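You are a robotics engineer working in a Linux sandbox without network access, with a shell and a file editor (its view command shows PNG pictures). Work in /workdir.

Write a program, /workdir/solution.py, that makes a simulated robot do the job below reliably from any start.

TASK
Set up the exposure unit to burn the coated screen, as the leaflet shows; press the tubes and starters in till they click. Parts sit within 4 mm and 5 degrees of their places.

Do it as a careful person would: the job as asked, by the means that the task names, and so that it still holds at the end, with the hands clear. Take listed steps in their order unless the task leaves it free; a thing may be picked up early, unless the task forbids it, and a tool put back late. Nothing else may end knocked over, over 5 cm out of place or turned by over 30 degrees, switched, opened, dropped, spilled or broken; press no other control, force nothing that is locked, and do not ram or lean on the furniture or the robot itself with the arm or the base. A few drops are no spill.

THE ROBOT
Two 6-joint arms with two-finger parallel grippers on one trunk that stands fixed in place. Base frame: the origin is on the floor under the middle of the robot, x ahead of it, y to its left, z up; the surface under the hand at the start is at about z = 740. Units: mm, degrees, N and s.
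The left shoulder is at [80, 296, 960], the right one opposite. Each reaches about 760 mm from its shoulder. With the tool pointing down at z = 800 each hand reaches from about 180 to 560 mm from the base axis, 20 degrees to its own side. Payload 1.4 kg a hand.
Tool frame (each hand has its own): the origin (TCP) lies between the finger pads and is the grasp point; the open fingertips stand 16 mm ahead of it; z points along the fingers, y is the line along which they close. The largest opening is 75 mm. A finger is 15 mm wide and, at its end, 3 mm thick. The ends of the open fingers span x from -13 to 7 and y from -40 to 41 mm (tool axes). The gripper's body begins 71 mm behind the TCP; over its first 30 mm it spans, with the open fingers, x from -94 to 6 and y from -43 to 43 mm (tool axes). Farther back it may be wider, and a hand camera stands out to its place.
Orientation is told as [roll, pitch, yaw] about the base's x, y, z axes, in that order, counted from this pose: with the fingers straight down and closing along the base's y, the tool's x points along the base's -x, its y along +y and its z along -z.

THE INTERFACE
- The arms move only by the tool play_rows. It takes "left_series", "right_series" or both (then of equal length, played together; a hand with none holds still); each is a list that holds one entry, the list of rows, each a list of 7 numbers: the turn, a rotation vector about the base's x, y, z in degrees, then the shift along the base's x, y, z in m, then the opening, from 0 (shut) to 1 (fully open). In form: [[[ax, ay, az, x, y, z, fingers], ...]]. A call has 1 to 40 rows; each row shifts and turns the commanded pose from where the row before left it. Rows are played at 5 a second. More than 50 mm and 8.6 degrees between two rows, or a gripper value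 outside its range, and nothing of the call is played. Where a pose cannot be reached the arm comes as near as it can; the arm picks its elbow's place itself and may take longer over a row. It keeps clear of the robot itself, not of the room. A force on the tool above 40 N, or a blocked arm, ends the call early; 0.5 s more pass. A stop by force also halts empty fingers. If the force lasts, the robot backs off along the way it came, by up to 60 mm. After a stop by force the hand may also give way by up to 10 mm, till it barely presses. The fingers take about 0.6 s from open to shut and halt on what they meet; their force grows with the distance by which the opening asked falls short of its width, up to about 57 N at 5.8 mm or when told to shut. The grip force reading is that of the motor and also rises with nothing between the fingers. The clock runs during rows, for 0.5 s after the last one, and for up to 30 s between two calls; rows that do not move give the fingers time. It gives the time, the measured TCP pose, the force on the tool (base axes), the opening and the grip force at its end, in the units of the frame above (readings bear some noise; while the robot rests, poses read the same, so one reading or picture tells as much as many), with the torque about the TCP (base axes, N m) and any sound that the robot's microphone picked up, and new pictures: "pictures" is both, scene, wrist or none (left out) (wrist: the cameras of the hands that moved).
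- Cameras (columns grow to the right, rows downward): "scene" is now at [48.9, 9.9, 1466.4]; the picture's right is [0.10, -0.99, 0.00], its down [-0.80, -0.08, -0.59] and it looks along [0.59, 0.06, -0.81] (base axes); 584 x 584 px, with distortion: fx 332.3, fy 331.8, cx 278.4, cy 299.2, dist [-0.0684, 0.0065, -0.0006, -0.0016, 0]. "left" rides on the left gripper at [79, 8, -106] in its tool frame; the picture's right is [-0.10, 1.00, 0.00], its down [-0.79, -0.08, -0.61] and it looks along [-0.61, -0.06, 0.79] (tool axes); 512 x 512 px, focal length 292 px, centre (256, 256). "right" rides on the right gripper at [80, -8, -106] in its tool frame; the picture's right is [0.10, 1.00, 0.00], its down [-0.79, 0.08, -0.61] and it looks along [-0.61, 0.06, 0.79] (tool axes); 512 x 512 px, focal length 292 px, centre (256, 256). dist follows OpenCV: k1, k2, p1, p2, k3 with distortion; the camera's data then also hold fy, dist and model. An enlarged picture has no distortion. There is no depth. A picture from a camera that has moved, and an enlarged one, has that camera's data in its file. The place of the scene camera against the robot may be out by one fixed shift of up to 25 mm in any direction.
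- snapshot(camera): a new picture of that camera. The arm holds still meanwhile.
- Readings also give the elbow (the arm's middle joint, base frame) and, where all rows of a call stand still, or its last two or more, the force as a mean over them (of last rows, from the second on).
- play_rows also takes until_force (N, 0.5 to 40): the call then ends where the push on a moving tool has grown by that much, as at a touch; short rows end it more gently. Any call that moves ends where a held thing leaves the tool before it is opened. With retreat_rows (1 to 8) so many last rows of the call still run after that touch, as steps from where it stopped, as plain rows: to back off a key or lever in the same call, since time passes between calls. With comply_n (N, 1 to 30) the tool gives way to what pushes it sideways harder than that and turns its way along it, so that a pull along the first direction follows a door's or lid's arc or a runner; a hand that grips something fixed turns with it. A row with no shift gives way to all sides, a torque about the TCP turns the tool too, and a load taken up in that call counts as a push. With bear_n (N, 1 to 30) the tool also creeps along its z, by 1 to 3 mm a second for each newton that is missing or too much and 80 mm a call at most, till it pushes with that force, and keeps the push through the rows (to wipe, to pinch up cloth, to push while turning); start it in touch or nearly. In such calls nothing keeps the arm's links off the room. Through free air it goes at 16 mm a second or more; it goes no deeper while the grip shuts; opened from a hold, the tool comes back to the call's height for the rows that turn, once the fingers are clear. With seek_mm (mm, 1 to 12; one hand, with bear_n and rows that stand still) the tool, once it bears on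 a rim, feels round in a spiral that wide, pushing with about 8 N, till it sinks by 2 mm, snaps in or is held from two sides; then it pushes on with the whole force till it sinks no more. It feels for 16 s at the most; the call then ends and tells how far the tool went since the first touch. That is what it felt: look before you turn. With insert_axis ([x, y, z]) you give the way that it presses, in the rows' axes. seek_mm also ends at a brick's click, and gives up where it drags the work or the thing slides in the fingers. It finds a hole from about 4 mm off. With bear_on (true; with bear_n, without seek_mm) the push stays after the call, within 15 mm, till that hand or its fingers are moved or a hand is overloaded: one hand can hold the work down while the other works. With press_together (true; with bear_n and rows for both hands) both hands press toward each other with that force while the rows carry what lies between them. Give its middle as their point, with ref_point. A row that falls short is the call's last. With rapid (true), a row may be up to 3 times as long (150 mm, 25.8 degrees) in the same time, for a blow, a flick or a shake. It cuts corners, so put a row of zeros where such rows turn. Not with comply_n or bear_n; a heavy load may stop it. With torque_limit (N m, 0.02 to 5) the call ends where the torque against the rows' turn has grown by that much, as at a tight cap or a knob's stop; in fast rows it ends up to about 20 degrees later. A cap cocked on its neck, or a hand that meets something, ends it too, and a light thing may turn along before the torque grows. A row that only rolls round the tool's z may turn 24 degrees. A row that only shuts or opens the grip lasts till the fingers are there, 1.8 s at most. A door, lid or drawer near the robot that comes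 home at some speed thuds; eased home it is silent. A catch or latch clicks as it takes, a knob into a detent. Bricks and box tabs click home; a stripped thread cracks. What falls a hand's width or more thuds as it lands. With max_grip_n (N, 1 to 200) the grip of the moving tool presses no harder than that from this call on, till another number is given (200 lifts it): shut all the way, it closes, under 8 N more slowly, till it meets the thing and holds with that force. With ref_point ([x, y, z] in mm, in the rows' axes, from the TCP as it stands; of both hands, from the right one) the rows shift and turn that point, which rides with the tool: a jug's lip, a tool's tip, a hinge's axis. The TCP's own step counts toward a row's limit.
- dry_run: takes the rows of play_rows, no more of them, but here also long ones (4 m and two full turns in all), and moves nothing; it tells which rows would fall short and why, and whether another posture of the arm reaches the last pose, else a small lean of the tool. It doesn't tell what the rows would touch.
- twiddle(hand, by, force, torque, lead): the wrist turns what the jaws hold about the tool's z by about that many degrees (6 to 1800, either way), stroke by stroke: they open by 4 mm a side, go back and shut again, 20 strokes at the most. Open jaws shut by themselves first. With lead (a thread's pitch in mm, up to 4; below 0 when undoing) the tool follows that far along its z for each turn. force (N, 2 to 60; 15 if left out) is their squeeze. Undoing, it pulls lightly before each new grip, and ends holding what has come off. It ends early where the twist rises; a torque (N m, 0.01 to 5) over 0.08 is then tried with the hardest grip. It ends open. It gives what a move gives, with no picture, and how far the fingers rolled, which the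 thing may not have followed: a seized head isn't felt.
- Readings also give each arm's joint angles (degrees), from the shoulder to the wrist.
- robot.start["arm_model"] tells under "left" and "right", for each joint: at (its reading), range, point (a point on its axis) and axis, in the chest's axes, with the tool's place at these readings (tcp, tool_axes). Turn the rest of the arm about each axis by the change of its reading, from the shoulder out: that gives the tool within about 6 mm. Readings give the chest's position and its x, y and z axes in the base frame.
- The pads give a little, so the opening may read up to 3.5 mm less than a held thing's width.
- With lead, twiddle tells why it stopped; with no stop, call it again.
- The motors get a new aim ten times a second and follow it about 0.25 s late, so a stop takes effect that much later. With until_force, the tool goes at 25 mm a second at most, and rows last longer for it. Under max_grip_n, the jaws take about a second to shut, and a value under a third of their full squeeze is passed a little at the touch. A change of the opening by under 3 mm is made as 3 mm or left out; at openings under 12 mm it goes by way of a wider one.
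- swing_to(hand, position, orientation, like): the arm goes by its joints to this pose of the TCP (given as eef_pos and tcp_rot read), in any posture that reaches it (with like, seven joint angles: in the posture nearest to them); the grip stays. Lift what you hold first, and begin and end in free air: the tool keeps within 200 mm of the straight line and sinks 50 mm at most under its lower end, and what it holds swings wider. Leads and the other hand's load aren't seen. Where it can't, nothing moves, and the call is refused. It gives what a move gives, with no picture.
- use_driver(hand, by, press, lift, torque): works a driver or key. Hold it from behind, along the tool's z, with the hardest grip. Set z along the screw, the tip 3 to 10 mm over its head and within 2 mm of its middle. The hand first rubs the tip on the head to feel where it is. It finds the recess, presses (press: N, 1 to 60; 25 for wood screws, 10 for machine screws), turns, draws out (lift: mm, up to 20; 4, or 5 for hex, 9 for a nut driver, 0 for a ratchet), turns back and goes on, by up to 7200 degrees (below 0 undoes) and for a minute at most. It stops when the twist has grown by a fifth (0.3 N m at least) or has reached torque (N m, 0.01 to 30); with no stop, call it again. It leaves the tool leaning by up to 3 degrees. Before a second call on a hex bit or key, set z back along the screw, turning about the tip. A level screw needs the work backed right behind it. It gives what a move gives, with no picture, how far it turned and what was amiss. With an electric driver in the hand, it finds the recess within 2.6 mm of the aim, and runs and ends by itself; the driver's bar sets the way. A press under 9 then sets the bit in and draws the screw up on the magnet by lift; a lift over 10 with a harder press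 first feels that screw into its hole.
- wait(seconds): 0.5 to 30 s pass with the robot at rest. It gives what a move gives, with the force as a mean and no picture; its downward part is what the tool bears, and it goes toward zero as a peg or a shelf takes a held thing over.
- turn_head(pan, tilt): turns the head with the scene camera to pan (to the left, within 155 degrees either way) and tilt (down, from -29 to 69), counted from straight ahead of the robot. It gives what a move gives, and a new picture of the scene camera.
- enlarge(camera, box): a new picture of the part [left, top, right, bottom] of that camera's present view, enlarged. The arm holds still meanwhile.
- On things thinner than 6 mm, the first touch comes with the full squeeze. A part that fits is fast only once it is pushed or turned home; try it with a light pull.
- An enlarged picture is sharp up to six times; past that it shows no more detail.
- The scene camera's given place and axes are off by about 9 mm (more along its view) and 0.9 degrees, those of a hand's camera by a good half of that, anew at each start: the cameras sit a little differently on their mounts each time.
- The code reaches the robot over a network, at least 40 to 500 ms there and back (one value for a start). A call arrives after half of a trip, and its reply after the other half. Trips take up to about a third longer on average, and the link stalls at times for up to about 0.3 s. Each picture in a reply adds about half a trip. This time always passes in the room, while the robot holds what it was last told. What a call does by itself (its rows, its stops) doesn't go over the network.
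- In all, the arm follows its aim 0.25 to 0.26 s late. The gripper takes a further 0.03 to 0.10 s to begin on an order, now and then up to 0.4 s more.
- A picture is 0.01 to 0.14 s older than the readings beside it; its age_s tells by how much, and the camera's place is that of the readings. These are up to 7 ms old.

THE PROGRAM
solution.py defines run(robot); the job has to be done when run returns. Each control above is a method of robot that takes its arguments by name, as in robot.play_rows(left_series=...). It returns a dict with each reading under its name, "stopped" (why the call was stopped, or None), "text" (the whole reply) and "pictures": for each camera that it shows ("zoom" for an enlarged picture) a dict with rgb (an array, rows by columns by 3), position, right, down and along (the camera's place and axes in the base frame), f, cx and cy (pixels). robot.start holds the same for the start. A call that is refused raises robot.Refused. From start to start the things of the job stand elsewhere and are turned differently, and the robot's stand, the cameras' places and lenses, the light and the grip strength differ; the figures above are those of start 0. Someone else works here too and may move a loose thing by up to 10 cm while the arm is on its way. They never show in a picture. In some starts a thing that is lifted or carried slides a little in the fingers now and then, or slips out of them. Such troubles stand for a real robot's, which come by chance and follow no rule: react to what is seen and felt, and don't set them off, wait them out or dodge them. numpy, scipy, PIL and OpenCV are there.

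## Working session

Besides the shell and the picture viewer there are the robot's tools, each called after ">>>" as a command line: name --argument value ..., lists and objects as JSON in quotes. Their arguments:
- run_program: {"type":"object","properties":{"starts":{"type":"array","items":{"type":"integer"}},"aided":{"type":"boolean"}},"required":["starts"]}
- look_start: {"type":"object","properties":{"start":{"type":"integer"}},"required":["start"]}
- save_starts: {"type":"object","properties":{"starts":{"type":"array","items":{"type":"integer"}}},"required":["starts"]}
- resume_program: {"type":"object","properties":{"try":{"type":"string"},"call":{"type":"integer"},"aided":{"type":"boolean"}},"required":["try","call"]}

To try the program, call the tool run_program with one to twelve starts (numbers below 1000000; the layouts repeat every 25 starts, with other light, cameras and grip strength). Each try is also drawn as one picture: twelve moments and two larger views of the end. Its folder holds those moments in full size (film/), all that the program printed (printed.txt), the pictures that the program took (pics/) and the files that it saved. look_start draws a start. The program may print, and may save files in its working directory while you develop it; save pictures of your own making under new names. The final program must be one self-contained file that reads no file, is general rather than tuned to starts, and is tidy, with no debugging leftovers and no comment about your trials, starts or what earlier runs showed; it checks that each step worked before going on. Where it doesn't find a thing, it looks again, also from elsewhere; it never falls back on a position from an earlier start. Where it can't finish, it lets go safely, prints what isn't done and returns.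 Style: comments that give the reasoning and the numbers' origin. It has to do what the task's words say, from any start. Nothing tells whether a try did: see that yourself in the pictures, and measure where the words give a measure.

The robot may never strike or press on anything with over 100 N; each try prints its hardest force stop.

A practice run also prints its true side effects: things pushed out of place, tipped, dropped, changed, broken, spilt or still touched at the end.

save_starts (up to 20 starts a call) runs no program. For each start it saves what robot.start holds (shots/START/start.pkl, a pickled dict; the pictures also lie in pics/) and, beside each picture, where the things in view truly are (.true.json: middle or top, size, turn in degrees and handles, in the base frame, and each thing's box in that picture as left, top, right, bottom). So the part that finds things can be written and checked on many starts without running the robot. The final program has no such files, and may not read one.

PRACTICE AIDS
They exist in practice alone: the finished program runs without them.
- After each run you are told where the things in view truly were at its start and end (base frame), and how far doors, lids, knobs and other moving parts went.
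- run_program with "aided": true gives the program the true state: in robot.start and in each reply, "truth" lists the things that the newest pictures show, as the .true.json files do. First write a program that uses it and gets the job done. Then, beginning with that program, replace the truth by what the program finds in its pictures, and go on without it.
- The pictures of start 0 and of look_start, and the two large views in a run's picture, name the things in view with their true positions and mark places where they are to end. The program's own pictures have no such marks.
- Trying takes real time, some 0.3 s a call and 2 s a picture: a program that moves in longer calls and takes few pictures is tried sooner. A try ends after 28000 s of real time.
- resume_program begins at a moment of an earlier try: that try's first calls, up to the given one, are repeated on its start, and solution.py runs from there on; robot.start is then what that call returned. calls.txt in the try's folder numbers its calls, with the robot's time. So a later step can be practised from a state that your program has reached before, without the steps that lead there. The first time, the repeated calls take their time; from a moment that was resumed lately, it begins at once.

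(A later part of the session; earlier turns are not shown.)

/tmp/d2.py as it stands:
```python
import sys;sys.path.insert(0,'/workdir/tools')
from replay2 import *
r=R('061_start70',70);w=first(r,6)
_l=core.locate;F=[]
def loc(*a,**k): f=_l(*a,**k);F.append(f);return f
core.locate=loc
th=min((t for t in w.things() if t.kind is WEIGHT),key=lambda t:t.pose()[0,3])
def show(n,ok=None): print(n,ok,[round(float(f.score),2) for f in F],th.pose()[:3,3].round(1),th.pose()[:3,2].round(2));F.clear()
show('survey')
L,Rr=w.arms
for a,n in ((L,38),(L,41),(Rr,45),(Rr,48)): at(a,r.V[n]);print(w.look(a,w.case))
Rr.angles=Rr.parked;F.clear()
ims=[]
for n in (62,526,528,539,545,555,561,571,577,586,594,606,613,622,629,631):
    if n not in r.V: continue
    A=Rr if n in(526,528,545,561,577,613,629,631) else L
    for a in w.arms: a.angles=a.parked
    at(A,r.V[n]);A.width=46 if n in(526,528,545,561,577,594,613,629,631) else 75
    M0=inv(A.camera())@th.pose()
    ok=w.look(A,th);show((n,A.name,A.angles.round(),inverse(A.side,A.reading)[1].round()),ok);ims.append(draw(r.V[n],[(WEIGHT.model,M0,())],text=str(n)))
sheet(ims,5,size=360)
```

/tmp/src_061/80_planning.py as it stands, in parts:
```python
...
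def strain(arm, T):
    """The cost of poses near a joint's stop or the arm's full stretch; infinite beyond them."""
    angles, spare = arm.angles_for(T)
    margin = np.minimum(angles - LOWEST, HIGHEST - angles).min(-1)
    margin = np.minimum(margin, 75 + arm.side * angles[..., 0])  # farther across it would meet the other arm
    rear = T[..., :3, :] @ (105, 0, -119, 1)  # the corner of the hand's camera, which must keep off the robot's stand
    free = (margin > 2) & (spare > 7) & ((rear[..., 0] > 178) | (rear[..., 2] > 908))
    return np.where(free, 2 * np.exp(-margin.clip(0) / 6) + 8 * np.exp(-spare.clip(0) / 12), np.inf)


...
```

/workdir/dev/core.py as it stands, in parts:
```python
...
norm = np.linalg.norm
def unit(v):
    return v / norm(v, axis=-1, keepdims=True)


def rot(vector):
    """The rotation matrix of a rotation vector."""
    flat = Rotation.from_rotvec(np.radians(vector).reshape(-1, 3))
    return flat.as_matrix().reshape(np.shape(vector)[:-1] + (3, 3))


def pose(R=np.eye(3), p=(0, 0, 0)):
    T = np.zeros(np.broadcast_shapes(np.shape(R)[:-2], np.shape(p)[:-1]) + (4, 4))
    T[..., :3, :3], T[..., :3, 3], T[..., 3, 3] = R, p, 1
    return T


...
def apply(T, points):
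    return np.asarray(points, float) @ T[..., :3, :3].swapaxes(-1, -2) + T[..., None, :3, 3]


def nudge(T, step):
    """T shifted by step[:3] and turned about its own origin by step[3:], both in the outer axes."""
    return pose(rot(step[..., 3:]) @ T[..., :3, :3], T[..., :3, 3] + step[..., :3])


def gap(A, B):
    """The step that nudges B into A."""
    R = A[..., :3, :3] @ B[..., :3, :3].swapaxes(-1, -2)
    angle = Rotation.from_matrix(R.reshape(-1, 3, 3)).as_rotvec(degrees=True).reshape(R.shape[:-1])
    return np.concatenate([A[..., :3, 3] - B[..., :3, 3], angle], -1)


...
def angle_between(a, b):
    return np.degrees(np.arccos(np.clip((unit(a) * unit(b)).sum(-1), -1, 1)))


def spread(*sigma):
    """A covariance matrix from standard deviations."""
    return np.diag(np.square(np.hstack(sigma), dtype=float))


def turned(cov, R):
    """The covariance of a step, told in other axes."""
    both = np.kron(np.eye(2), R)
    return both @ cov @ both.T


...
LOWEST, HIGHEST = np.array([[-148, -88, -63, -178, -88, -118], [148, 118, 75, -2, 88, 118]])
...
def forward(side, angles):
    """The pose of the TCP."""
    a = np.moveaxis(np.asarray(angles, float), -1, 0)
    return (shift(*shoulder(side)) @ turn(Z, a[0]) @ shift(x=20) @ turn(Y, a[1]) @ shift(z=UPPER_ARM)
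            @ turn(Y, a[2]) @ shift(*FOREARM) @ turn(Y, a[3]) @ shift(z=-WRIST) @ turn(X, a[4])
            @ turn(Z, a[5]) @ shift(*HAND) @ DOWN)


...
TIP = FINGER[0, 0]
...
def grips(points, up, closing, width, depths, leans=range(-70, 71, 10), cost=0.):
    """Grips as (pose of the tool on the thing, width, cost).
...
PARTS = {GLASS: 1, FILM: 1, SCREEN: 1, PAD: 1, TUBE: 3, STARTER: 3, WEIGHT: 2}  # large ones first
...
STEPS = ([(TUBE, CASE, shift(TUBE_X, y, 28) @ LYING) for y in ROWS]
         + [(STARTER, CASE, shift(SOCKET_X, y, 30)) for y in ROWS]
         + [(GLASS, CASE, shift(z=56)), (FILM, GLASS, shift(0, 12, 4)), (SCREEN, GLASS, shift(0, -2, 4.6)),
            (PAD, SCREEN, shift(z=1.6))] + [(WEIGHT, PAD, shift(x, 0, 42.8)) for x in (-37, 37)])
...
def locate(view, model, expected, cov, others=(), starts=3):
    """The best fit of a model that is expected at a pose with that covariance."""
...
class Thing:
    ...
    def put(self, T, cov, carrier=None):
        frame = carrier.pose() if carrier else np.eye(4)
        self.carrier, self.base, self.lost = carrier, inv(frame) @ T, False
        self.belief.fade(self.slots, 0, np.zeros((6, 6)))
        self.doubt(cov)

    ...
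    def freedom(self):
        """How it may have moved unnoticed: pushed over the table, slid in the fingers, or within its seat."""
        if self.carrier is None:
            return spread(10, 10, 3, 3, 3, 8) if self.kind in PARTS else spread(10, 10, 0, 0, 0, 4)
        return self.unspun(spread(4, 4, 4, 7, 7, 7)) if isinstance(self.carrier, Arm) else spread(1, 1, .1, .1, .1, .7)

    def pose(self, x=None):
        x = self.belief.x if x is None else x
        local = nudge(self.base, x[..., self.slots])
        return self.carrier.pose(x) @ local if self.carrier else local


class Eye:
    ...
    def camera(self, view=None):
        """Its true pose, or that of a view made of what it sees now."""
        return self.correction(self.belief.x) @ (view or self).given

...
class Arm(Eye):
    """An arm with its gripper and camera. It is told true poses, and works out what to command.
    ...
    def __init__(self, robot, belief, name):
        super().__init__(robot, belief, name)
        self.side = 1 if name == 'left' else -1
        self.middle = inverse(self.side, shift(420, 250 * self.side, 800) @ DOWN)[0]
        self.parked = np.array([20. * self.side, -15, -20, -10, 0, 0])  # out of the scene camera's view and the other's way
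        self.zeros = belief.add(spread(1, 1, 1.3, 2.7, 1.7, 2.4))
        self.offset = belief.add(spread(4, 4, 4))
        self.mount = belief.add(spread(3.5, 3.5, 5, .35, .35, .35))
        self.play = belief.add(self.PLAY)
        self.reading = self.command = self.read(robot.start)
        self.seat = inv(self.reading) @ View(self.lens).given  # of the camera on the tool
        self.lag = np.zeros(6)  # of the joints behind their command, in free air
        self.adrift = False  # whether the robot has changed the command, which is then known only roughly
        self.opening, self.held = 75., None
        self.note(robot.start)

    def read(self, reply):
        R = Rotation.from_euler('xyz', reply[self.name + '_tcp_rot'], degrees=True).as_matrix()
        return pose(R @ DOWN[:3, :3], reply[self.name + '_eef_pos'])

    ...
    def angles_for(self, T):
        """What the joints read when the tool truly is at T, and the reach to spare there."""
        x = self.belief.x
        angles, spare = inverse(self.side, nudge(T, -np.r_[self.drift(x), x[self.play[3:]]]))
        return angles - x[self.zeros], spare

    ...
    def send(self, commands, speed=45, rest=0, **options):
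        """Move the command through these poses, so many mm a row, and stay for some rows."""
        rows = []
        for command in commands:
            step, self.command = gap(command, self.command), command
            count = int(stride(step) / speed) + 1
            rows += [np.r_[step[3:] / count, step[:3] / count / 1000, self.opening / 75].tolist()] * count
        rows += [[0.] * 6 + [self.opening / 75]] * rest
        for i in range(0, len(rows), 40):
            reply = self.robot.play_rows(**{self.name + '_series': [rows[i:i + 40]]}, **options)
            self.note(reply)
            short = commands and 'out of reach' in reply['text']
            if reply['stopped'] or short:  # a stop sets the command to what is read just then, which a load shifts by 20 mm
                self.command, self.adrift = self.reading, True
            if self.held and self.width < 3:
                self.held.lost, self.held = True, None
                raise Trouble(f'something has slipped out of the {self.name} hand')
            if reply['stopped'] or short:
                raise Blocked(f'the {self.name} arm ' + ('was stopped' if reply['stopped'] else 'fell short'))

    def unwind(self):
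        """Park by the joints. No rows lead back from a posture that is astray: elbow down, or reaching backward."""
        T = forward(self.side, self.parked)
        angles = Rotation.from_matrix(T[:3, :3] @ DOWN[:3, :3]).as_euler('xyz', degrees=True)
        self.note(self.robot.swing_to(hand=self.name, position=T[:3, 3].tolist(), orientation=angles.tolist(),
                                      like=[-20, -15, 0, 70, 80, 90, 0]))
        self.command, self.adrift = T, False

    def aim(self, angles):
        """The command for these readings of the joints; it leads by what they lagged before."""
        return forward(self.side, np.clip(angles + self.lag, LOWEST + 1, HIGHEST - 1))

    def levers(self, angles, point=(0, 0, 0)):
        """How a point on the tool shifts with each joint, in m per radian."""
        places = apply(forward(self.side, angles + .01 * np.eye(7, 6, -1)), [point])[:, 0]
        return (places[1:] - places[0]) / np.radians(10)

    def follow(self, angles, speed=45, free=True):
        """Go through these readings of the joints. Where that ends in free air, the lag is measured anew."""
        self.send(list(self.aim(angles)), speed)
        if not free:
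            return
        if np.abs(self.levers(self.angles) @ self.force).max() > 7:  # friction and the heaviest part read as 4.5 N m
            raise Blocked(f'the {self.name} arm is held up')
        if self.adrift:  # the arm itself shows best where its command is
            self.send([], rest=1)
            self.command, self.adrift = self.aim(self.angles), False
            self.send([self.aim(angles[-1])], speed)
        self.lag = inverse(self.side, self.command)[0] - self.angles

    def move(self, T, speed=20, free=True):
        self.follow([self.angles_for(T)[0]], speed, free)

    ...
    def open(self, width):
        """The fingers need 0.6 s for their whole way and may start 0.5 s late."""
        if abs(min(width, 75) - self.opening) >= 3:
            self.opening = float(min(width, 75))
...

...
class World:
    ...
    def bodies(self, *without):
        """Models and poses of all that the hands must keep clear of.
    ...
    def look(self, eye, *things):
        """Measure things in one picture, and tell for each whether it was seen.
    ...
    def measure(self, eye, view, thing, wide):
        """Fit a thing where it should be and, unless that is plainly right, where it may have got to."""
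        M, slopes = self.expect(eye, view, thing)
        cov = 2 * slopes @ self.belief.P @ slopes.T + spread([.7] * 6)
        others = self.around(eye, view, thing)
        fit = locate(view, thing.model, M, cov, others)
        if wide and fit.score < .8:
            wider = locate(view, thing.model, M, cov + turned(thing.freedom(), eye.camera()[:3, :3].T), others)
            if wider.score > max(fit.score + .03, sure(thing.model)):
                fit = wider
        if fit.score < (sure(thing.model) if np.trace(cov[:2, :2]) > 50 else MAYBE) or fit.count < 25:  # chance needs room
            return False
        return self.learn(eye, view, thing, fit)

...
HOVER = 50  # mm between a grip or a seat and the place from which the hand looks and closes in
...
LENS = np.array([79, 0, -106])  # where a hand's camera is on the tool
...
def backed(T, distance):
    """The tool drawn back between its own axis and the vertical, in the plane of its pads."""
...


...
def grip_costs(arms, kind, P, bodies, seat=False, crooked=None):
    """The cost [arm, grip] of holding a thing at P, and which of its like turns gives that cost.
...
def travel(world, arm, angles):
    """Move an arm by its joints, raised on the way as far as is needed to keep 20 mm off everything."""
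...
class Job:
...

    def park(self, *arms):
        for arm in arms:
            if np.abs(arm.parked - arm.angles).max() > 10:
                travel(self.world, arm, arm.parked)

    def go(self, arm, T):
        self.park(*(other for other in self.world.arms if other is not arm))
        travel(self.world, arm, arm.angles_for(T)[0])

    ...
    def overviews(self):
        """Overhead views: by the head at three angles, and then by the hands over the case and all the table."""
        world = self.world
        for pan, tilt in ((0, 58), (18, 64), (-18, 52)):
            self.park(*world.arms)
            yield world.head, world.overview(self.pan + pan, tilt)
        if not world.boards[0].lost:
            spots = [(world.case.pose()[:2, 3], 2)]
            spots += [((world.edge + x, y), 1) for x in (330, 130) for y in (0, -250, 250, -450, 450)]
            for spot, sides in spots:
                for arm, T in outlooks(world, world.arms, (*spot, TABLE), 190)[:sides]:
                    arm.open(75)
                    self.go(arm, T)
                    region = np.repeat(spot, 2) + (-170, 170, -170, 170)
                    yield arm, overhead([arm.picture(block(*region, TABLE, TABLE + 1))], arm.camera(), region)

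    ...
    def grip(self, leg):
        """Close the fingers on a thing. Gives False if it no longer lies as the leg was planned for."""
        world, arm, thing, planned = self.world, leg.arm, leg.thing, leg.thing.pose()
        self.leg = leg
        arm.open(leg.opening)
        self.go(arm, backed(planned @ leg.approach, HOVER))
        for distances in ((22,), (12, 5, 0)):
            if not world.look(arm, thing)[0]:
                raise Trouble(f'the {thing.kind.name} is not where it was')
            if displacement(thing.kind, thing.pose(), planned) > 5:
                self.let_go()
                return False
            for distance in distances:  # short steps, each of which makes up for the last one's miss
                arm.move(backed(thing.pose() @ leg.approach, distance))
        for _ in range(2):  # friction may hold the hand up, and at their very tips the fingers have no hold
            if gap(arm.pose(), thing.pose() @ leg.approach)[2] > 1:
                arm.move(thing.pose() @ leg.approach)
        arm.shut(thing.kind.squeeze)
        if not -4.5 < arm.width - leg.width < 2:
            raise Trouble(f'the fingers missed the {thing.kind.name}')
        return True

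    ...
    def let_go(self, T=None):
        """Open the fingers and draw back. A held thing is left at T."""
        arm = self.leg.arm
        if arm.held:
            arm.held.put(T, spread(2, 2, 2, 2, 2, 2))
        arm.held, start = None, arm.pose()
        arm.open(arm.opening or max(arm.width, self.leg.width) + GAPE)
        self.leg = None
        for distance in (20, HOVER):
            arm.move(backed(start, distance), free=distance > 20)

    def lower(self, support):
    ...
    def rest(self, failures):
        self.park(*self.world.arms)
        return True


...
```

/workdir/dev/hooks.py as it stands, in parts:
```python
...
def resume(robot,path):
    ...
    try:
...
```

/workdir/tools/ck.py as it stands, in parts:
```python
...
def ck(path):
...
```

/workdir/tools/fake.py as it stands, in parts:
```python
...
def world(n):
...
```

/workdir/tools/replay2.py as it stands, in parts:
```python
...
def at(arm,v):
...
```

```bash
cd /workdir && cat > /tmp/e.py <<'EOF'
import sys;sys.path.insert(0,"/workdir/tools");from ed import *
f='src/60_robot.py'
sub(f,'''        if self.carrier is None:
            return spread(10, 10, 3, 3, 3, 8) if self.kind in PARTS else spread(10, 10, 0, 0, 0, 4)
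''','''        if self.carrier is None:
            lean = max(3, 250 / self.model.radius)  # about half of what a board's edge gives
            return spread(10, 10, 3, lean, lean, 8) if self.kind in PARTS else spread(10, 10, 0, 0, 0, 4)
''')
sub(f,'''        self.adrift = False  # whether the robot has changed the command, which is then known only roughly
''','''        self.halts = np.inf  # how many in free air have shown where the command is, since the robot last changed it
''')
sub(f,'''self.command, self.adrift = self.reading, True''','''self.command, self.halts = self.reading, 0''')
sub(f,'''        self.command, self.adrift = T, False
''','''        self.command, self.lag, self.halts = T, np.zeros(6), 1
''')
sub(f,'''        """The command for these readings of the joints; it leads by what they lagged before."""
        return forward(self.side, np.clip(angles + self.lag, LOWEST + 1, HIGHEST - 1))
''','''        """The command for these readings of the joints; it leads by what they lagged before.

        Where the elbow has to stay more bent, upper arm and wrist each make up for half of that.
        """
        angles = angles + self.lag
        angles = angles + np.maximum(LOWEST[2] + 1 - angles[..., 2:3], 0) * (0, -.5, 1, -.5, 0, 0)
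        return forward(self.side, np.clip(angles, LOWEST + 1, HIGHEST - 1))
''')
sub(f,'''        if self.adrift:  # the arm itself shows best where its command is
            self.send([], rest=1)
            self.command, self.adrift = self.aim(self.angles), False
            self.send([self.aim(angles[-1])], speed)
''','''        if not self.halts:
            self.send([], rest=1)
            self.command, self.lag, self.halts = self.reading, np.zeros(6), 1
            self.send([self.aim(angles[-1])], speed)
        if not self.held:  # on average, the empty arm comes to rest right at its command
            self.halts += 1
            self.command = nudge(self.command, gap(self.reading, self.command) / self.halts)
''')
f='src/70_world.py'
sub(f,'''            wider = locate(view, thing.model, M, cov + turned(thing.freedom(), eye.camera()[:3, :3].T), others)
''','''            starts = [M]
            if thing.model.radius < 50 and not thing.carrier:  # seen end on, it fits fairly well whichever way it leans
                starts += [M, M][:0] + [nudge(M, np.r_[0, 0, 0, 30 * axis]) for axis in (X, -X, Y, -Y)]
            freedom = turned(thing.freedom(), eye.camera()[:3, :3].T)
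            wider = max((locate(view, thing.model, start, cov + freedom, others) for start in starts), key=lambda fit: fit.score)
'''.replace('[M, M][:0] + ',''))
f='src/90_job.py'
sub(f,'''    def park(self, *arms):
        for arm in arms:
            if np.abs(arm.parked - arm.angles).max() > 10:
                travel(self.world, arm, arm.parked)

    def go(self, arm, T):
        self.park(*(other for other in self.world.arms if other is not arm))
''','''    def park(self, but=None):
        for arm in self.world.arms:
            if arm is not but and np.abs(arm.parked - arm.angles).max() > 10:
                travel(self.world, arm, arm.parked)

    def go(self, arm, T):
        self.park(but=arm)
''')
sub(f,'self.park(*world.arms)','self.park()')
sub(f,'self.park(*self.world.arms)','self.park()')
sub(f,'''        self.leg = leg
        arm.open(leg.opening)
''','''        self.park(but=arm)
        self.leg = leg
        arm.open(leg.opening)
''')
sub(f,'''        for distance in (20, HOVER):
            arm.move(backed(start, distance), free=distance > 20)
''','''        for distance in (20, HOVER, HOVER, HOVER):  # until it is well clear, for the next move may go sideways
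            if norm(gap(arm.pose(), backed(start, HOVER))[:3]) > 15:
                arm.move(backed(start, distance), free=distance > 20)
''')
EOF
python /tmp/e.py && grep -n "adrift" src/*.py dev/*.py | grep -v core.py; python tools/build.py && cat > /tmp/d5.py <<'EOF'
exec(open('/tmp/d2.py').read().split('ims=[]')[0])
P=th.pose();at(L,r.V[62]);w.look(L,th);P=th.pose();top=apply(P,[18*Z])[0]
import copy
for axis in ([-.5,.03,.86],[0,.35,.93],[.4,0,.9],[0,0,1]):
    axis=unit(np.array(axis));c=np.cross(P[:3,2],axis);R=rot(unit(c)*angle_between(P[:3,2],axis))@P[:3,:3]
    th.put(pose(R,top-18*axis),spread(1,1,1,1,1,1))
    for n,A in ((62,L),(526,Rr),(528,Rr)):
        for a in w.arms: a.angles=a.parked
        at(A,r.V[n]);ok=w.look(A,th);show(n,ok)
EOF
python /tmp/d5.py | tail -12
```

```text
1987 lines
62 [True] [0.89, 0.54, 0.63, 0.42, 0.63, 0.89, 0.64] [278.8 121.5 762.5] [-0.06 -0.34  0.94]
526 [True] [0.88] [278.5 122.9 764.5] [-0.06 -0.35  0.93]
528 [True] [0.89] [278.7 123.1 764.7] [-0.07 -0.36  0.93]
62 [True] [0.19, 0.36, 0.2, 0.59, 0.89, 0.19] [279.4 123.2 764. ] [ 0.02 -0.36  0.93]
526 [True] [0.77, 0.88, 0.88, 0.88, 0.88, 0.88] [278.3 122.8 764.4] [-0.08 -0.36  0.93]
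528 [True] [0.88] [278.6 123.  764.7] [-0.08 -0.36  0.93]
62 [True] [0.14, 0.82, 0.19, 0.89, 0.88, 0.27] [279.3 122.7 763.8] [-0.08 -0.38  0.92]
526 [True] [0.88] [279.1 122.8 764. ] [-0.09 -0.36  0.93]
528 [True] [0.89] [279.1 122.9 764.2] [-0.09 -0.36  0.93]
62 [True] [0.26, 0.76, 0.75, 0.56, 0.88, 0.36] [279.3 122.7 763.3] [-0.06 -0.36  0.93]
526 [True] [0.88] [279.2 122.8 763.5] [-0.07 -0.36  0.93]
528 [True] [0.89] [279.1 122.7 763.8] [-0.08 -0.36  0.93]
```

```bash
cd /workdir && cat > solution.py <<'EOF'
import sys;sys.path.insert(0,'/workdir/dev')
from hooks import *
Arm.halts=np.inf
def run(robot):
    resume(robot,'/workdir/runs/062_start65/ck_514.pkl')
EOF
```

```text
(no output)
```

>>> resume_program --try "062_start65" --call 514

```text
start 65: the program ran to its end; ended at 1328 s after 210 calls; force stops 0; side effects: none; picture: runs/064_start65/film.png
truly, at the start (base frame, mm): exposure case middle [529.0, 8.0, 772.0], turned -101.0 degrees; glass plate middle [726.0, 397.0, 764.0], turned 160.0 degrees; film positive middle [662.0, -249.0, 755.0], turned -96.0 degrees; coated screen middle [480.0, 448.0, 759.0], turned -124.0 degrees; pressure pad middle [726.0, -400.0, 772.0], turned -166.0 degrees; steel weight middle [545.0, 206.0, 767.0], turned -68.0 degrees; steel weight middle [634.0, 244.0, 767.0], turned -74.0 degrees; lamp tube middle [443.0, -237.0, 761.0], turned -96.0 degrees; lamp starter middle [451.0, -556.0, 750.0], turned -76.0 degrees; lamp tube middle [580.0, -390.0, 757.0], turned -91.0 degrees; lamp starter middle [508.0, -452.0, 759.0], turned 112.0 degrees; lamp tube middle [538.0, -247.0, 761.0], turned -96.0 degrees; lamp starter middle [447.0, -393.0, 759.0], turned 172.0 degrees; lamp board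 middle [576.0, -316.0, 750.0], turned -96.0 degrees; glass board middle [587.0, 325.0, 744.0], turned -91.0 degrees
truly, at the end (base frame, mm): exposure case middle [486.0, 44.0, 772.0], turned -89.0 degrees; glass plate middle [487.0, 44.0, 811.0], turned -89.0 degrees; film positive middle [499.0, 44.0, 806.0], turned -89.0 degrees; coated screen middle [485.0, 44.0, 811.0], turned 91.0 degrees; pressure pad middle [485.0, 45.0, 826.0], turned -90.0 degrees; steel weight middle [486.0, 82.0, 845.0], turned -144.0 degrees; steel weight middle [484.0, 9.0, 845.0], turned -126.0 degrees; lamp tube middle [442.0, 68.0, 768.0], turned -89.0 degrees; lamp starter middle [488.0, -34.0, 770.0], turned 67.0 degrees; lamp starter middle [443.0, -34.0, 770.0], turned -150.0 degrees
seated 12
```

```bash
cd /workdir; grep -n "^>> carry\|^!!\|home" runs/064_start65/log.txt | cut -c1-150; awk '/>> lower glass/{f=1} f{print} /<< carry/{if(f)exit}' runs/064_start65/log.txt | cut -c1-180 | head -70
```

```text
43:>> carry Leg(right 27.6 last=False lean 40) glass c536 18:00:50
98:>> carry Leg(right 11.2 last=True lean 30) glass c559 18:01:21
155:       home film True [ 0.  -0.3  1.3  0.1  0.2  0.1]
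176:>> carry Leg(left 1.7 last=True lean 10) glass c587 18:02:05
228:       home screen True [ 0.8 -0.6  0.3 -0.1 -0.1 -0.1]
249:>> carry Leg(right 15.8 last=False lean 60) screen c615 18:02:48
305:>> carry Leg(right 4.2 last=True lean 30) screen c640 18:03:22
360:       home pad True [ 0.6  0.7  1.6  0.1 -0.1 -0.1]
381:>> carry Leg(left 1.6 last=True lean 20) pad c668 18:03:59
432:       home weight True [ 0.5  1.6 -0.4  0.2 -0.1 -0.4]
453:>> carry Leg(left 2.9 last=True lean 30) pad c695 18:04:44
504:       home weight True [-1.6 -4.   0.4  0.1 -0.4 -0.2]
>> lower glass c570 18:01:34
    r c571 t1081 at [557.5  14.4 867.4] lag [-2.6  2.8 -7.7] [ 0.3 -2.1  6.4 -5.   0.5 -0.6] sp7 F [4. 1. 0.] w 13.5
  look12 right case True sc [0.52] n 565 innov [-0.6  1.3  1.1  0.1  0.3  0. ] moved [0.  0.1 0.  0.  0.  0. ]
  look12 right glass True sc [0.71] n 652 innov [ 0.2 -0.2  0.7  0.1 -0.   0.5] moved [ 0.1 -0.1  0.   0.  -0.   0.4]
  look12 right film True sc [0.92] n 405 innov [-0.  -0.6 -0.1 -0.   0.1 -0. ] moved [-0.  -0.3 -0.   0.   0.  -0. ]
    r c573 t1083 at [550.   15.8 846.7] lag [-0.9  6.5  2.5] [ 0.5 -2.2  4.6 -4.6  0.6 -0.7] sp13 F [-10.  -3.  -1.] w 13.5
       miss [ 3.5  4.3 10.1  0.6 -1.4  0.2]
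  look13 right case True sc [0.5] n 594 innov [-0.6  0.6  0.3 -0.  -0.1 -0. ] moved [-0.  0.  0.  0.  0. -0.]
  look13 right glass True sc [0.69] n 694 innov [0.  0.1 0.5 0.1 0.  0.1] moved [-0.  0.  0.  0.  0.  0.]
  look13 right film True sc [0.9] n 387 innov [-0.1  2.   1.7  0.2 -0.   0.3] moved [-0.1  2.   1.8  0.2 -0.1  0.3]
    r c575 t1085 at [553.2  20.5 855.1] lag [-1.2  4.4 -1. ] [ 0.4 -2.   4.8 -4.5  0.4 -0.8] sp13 F [-11.  -3.  -0.] w 13.5
       miss [-0.2 -2.3 -3.8 -0.4  0.5 -0.3]
       displacement 2.5 (1, 1, 0)
    r c576 t1086 at [553.3  20.3 852.3] lag [-1.5  2.3 -5.5] [ 0.2 -1.8  5.2 -4.7  0.2 -0.8] sp13 F [-3. -1. -1.] w 13.5
       miss [-0.3 -2.1 -4.5 -0.4  0.4 -0.2]
       displacement 2.3 (1, 1, 0)
    r c577 t1088 at [553.9  20.2 848.6] lag [-2.5  0.2 -9.3] [ 0.1 -1.4  5.2 -4.5  0.2 -0.4] sp14 F [ 1. -1.  0.] w 13.5
       miss [-0.8 -2.  -3.8 -0.2  0.3  0.2]
       displacement 2.8 (1, 1, 0)
    r c578 t1089 at [552.7  18.3 841.6] lag [-2.2  0.1 -8.6] [ 0.  -1.5  5.2 -4.5  0.3 -0.5] sp15 F [-2. -0.  0.] w 13.5
       miss [ 0.5 -0.1  0.6  0.  -0.  -0.1]
    r c579 t1090 at [553.1  17.6 837.8] lag [-2.8  0.7 -9.5] [ 0.1 -1.4  5.2 -4.6  0.3 -0.4] sp15 F [-12.  -4.  -1.] w 13.5
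       miss [ 0.1  0.6 -0.4  0.  -0.  -0. ]
    r c580 t1091 at [553.1  17.9 833.7] lag [ -2.9   0.3 -10.2] [ 0.1 -1.5  5.6 -4.9  0.2 -0.5] sp15 F [3. 2. 1.] w 13.5
       miss [ 0.2  0.2 -1.1  0.  -0.  -0.1]
    r c581 t1092 at [552.6  18.9 828.5] lag [-2.5 -0.8 -9.7] [-0.  -1.1  4.7 -4.1  0.2 -0.4] sp17 F [2. 1. 1.] w 13.5
       miss [ 0.7 -0.8 -0.6 -0.1  0.1 -0.1]
    r c582 t1093 at [553.   18.1 827.4] lag [ -3.1  -0.1 -13.3] [ 0.1 -0.9  5.1 -4.7  0.1 -0.5] sp17 F [-7. -2.  3.] w 13.5
       miss [ 0.3 -0.  -4.3 -0.2  0.1 -0.1]
>> feel . c582 18:01:57
<< feel None
>> press . c582 18:01:57
<< press True
       home film True [ 0.  -0.3  1.3  0.1  0.2  0.1]
    r c583 t1094 at [554.4  18.5 827.4] lag [ -2.6  -2.3 -14.5] [ 0.  -0.7  4.4 -3.7 -0.5 -0.2] sp13 F [-8. -3.  1.] w 13.5
       miss [-1.4 -0.5 -1.   0.  -0.9 -0.1]
>> let_go . c583 18:01:58
    r c584 t1096 at [554.4  19.1 827.9] lag [ -2.6  -2.9 -15. ] [-0.1 -0.7  4.5 -3.7 -0.5 -0.2] sp12 F [ 2.  1. -0.] w 23.5
    r c585 t1097 at [554.2  12.1 840.1] lag [-0.2 -0.5 -6.9] [-0.1 -1.2  4.1 -3.5  0.1 -0.1] sp8 F [-13.  -3.   1.] w 23.5
       miss [ 0.6  1.1  6.4  0.9 -1.3 -0. ]
    r c586 t1099 at [556.8   5.7 871.7] lag [-1.7 -1.8 -9.6] [-0.2 -2.8  7.9 -5.3  0.3  0.1] sp3 F [-3. -1. -0.] w 23.5
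       miss [-1.6 -0.5  3.7  0.9 -1.   0.1]
<< let_go None
<< lower None
  look14 right case True sc [0.49] n 997 innov [ 1.6 -1.5 -0.4 -0.2 -0.  -0.2] moved [ 0.  -0.1 -0.  -0.   0.  -0. ]
  look14 right glass True sc [0.68] n 1012 innov [ 0.1 -0.5  0.6  0.1  0.3 -0.1] moved [-0.  -0.1  0.   0.   0.1 -0. ]
  look14 right film True sc [0.86] n 337 innov [-0.1 -0.   0.1  0.1  0.5  0.1] moved [-0.1 -0.   0.1  0.1  0.5  0.1]
       displacement 0.6
<< carry True
```

```bash
cd /workdir && cat > /tmp/s1.py <<'EOF'
import sys;sys.path.insert(0,'/workdir/tools')
from ck import *
j=ck('/workdir/runs/062_start65/ck_514.pkl');w=j.world
kind,below,local=STEPS[len(j.seated)];sup=j.seated[-1];G=sup.pose()@local;th=[t for t in w.parts if t.kind is kind][0]
c,t=grip_costs(w.arms,kind,G,w.bodies(th),True)
for a in (0,1):
  for g in np.argsort(c[a])[:12]:
    T=G@kind.grips[g];an,sp=w.arms[a].angles_for(T);print(a,g,round(float(c[a,g]),1),'spare',sp.round(),an.round(),'lean',angle_between(T[:3,2],-Z).round(),apply(kind.grips[g],[TIP*Z]).round(),'cam',angle_between(T[:3,:3]@LENS,Z).round())
EOF
python /tmp/s1.py
```

```text
0 171 3.5 spare 40.0 [-13.  60. -31. -38. -28. 106.] lean 30.0 [[-21.  56.   9.]] cam 7.0
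0 81 3.7 spare 37.0 [-15.  61. -33. -38. -28. 108.] lean 30.0 [[-1. 56.  9.]] cam 7.0
0 349 3.9 spare 32.0 [-13.  60. -35. -31. -18. 105.] lean 20.0 [[-41.  56.   9.]] cam 17.0
0 141 4.3 spare 40.0 [-13.  61. -31. -38. -28. 106.] lean 30.0 [[-20.  56.   6.]] cam 7.0
0 319 4.6 spare 33.0 [-13.  61. -35. -31. -18. 105.] lean 20.0 [[-40.  56.   6.]] cam 17.0
0 51 4.6 spare 37.0 [-15.  62. -33. -39. -28. 108.] lean 30.0 [[ 0. 56.  6.]] cam 7.0
0 169 4.9 spare 28.0 [-15.  62. -38. -30. -18. 107.] lean 20.0 [[-21.  56.   9.]] cam 17.0
0 261 5.0 spare 32.0 [-17.  63. -35. -38. -28. 110.] lean 30.0 [[19. 56.  9.]] cam 7.0
0 139 5.0 spare 28.0 [-16.  62. -38. -31. -18. 107.] lean 20.0 [[-20.  56.   6.]] cam 17.0
0 231 5.8 spare 32.0 [-17.  63. -35. -39. -28. 111.] lean 30.0 [[20. 56.  6.]] cam 7.0
0 336 6.0 spare 36.0 [-15.  58. -33. -39. -37. -69.] lean 40.0 [[-41.  56.   9.]] cam 77.0
0 79 6.1 spare 23.0 [-18.  63. -42. -29. -18. 110.] lean 20.0 [[-1. 56.  9.]] cam 17.0
1 260 9.1 spare 18.0 [  21.   69.  -47.  -35.   30. -112.] lean 30.0 [[21. 56.  9.]] cam 7.0
1 230 10.0 spare 18.0 [  21.   69.  -47.  -35.   30. -112.] lean 30.0 [[20. 56.  6.]] cam 7.0
1 425 14.7 spare 31.0 [ 21.  63. -37. -50.  48.  61.] lean 50.0 [[42. 56.  8.]] cam 87.0
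1 245 15.6 spare 26.0 [ 23.  64. -40. -50.  47.  59.] lean 50.0 [[22. 56.  8.]] cam 87.0
1 65 17.1 spare 20.0 [ 25.  67. -45. -50.  46.  56.] lean 50.0 [[ 2. 56.  8.]] cam 87.0
1 155 20.9 spare 14.0 [ 27.  70. -50. -49.  45.  54.] lean 50.0 [[-18.  56.   8.]] cam 87.0
1 440 25.5 spare 23.0 [  19.   67.  -42.  -36.   30. -110.] lean 30.0 [[41. 56.  9.]] cam 7.0
1 410 26.6 spare 23.0 [  19.   67.  -42.  -36.   30. -110.] lean 30.0 [[40. 56.  6.]] cam 7.0
1 200 29.1 spare 17.0 [  21.   70.  -47.  -36.   30. -112.] lean 30.0 [[18. 56.  4.]] cam 7.0
1 395 32.3 spare 31.0 [ 21.  63. -37. -50.  48.  61.] lean 50.0 [[39. 56.  6.]] cam 87.0
1 215 33.3 spare 26.0 [ 23.  65. -40. -50.  47.  59.] lean 50.0 [[19. 56.  6.]] cam 87.0
1 365 34.8 spare 30.0 [ 21.  63. -37. -50.  48.  61.] lean 50.0 [[37. 56.  4.]] cam 87.0
```

```bash
cd /workdir && cat > /tmp/e.py <<'EOF'
import sys;sys.path.insert(0,"/workdir/tools");from ed import *
sub('src/80_planning.py','8 * np.exp(-spare.clip(0) / 12)','16 * np.exp(-spare.clip(0) / 10)')
EOF
python /tmp/e.py && python tools/build.py && cp dev/full.py solution.py && cat tools/b.sh tools/ok.py | head -60
```

```text
1987 lines
#!/bin/bash
# compact brief: only legs with something unusual, or all with -a
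cd /workdir; A=0; [ "$1" = -a ] && { A=1; shift; }
for r in "$@"; do for d in runs/${r}*; do python tools/brief.py $d | sed 's/ p6([^|]*p\([0-9]*\)([-0-9.]*) |/ ..p\1 |/' | awk -v A=$A 'A||/=====|!!|STOP|\?\]| d \(|S[0-9][0-9]|D[3-9]|THUD|p3[26]|a[0-9.]* .*p.* a[0-9]/' | cut -c1-${W:-260}; done; done
"""judge 'truly, at the end' lines pasted on stdin"""
import sys,re,numpy as np
for line in sys.stdin:
    if 'at the end' not in line: continue
    T=[(m[0].strip(),np.array(eval(m[1])),float(m[2])) for m in re.findall(r'([a-z \-]+) middle (\[[^\]]*\]), turned ([-0-9.]+)',line)]
    c=next(t for t in T if 'case' in t[0]);a=np.radians(c[2]);R=np.array([[np.cos(a),np.sin(a),0],[-np.sin(a),np.cos(a),0],[0,0,1]])
    print([(n.split()[-1],(R@(p-c[1])).round().astype(int).tolist(),int((y-c[2]+180)%360-180)) for n,p,y in T if np.linalg.norm(p-c[1])<140])
```

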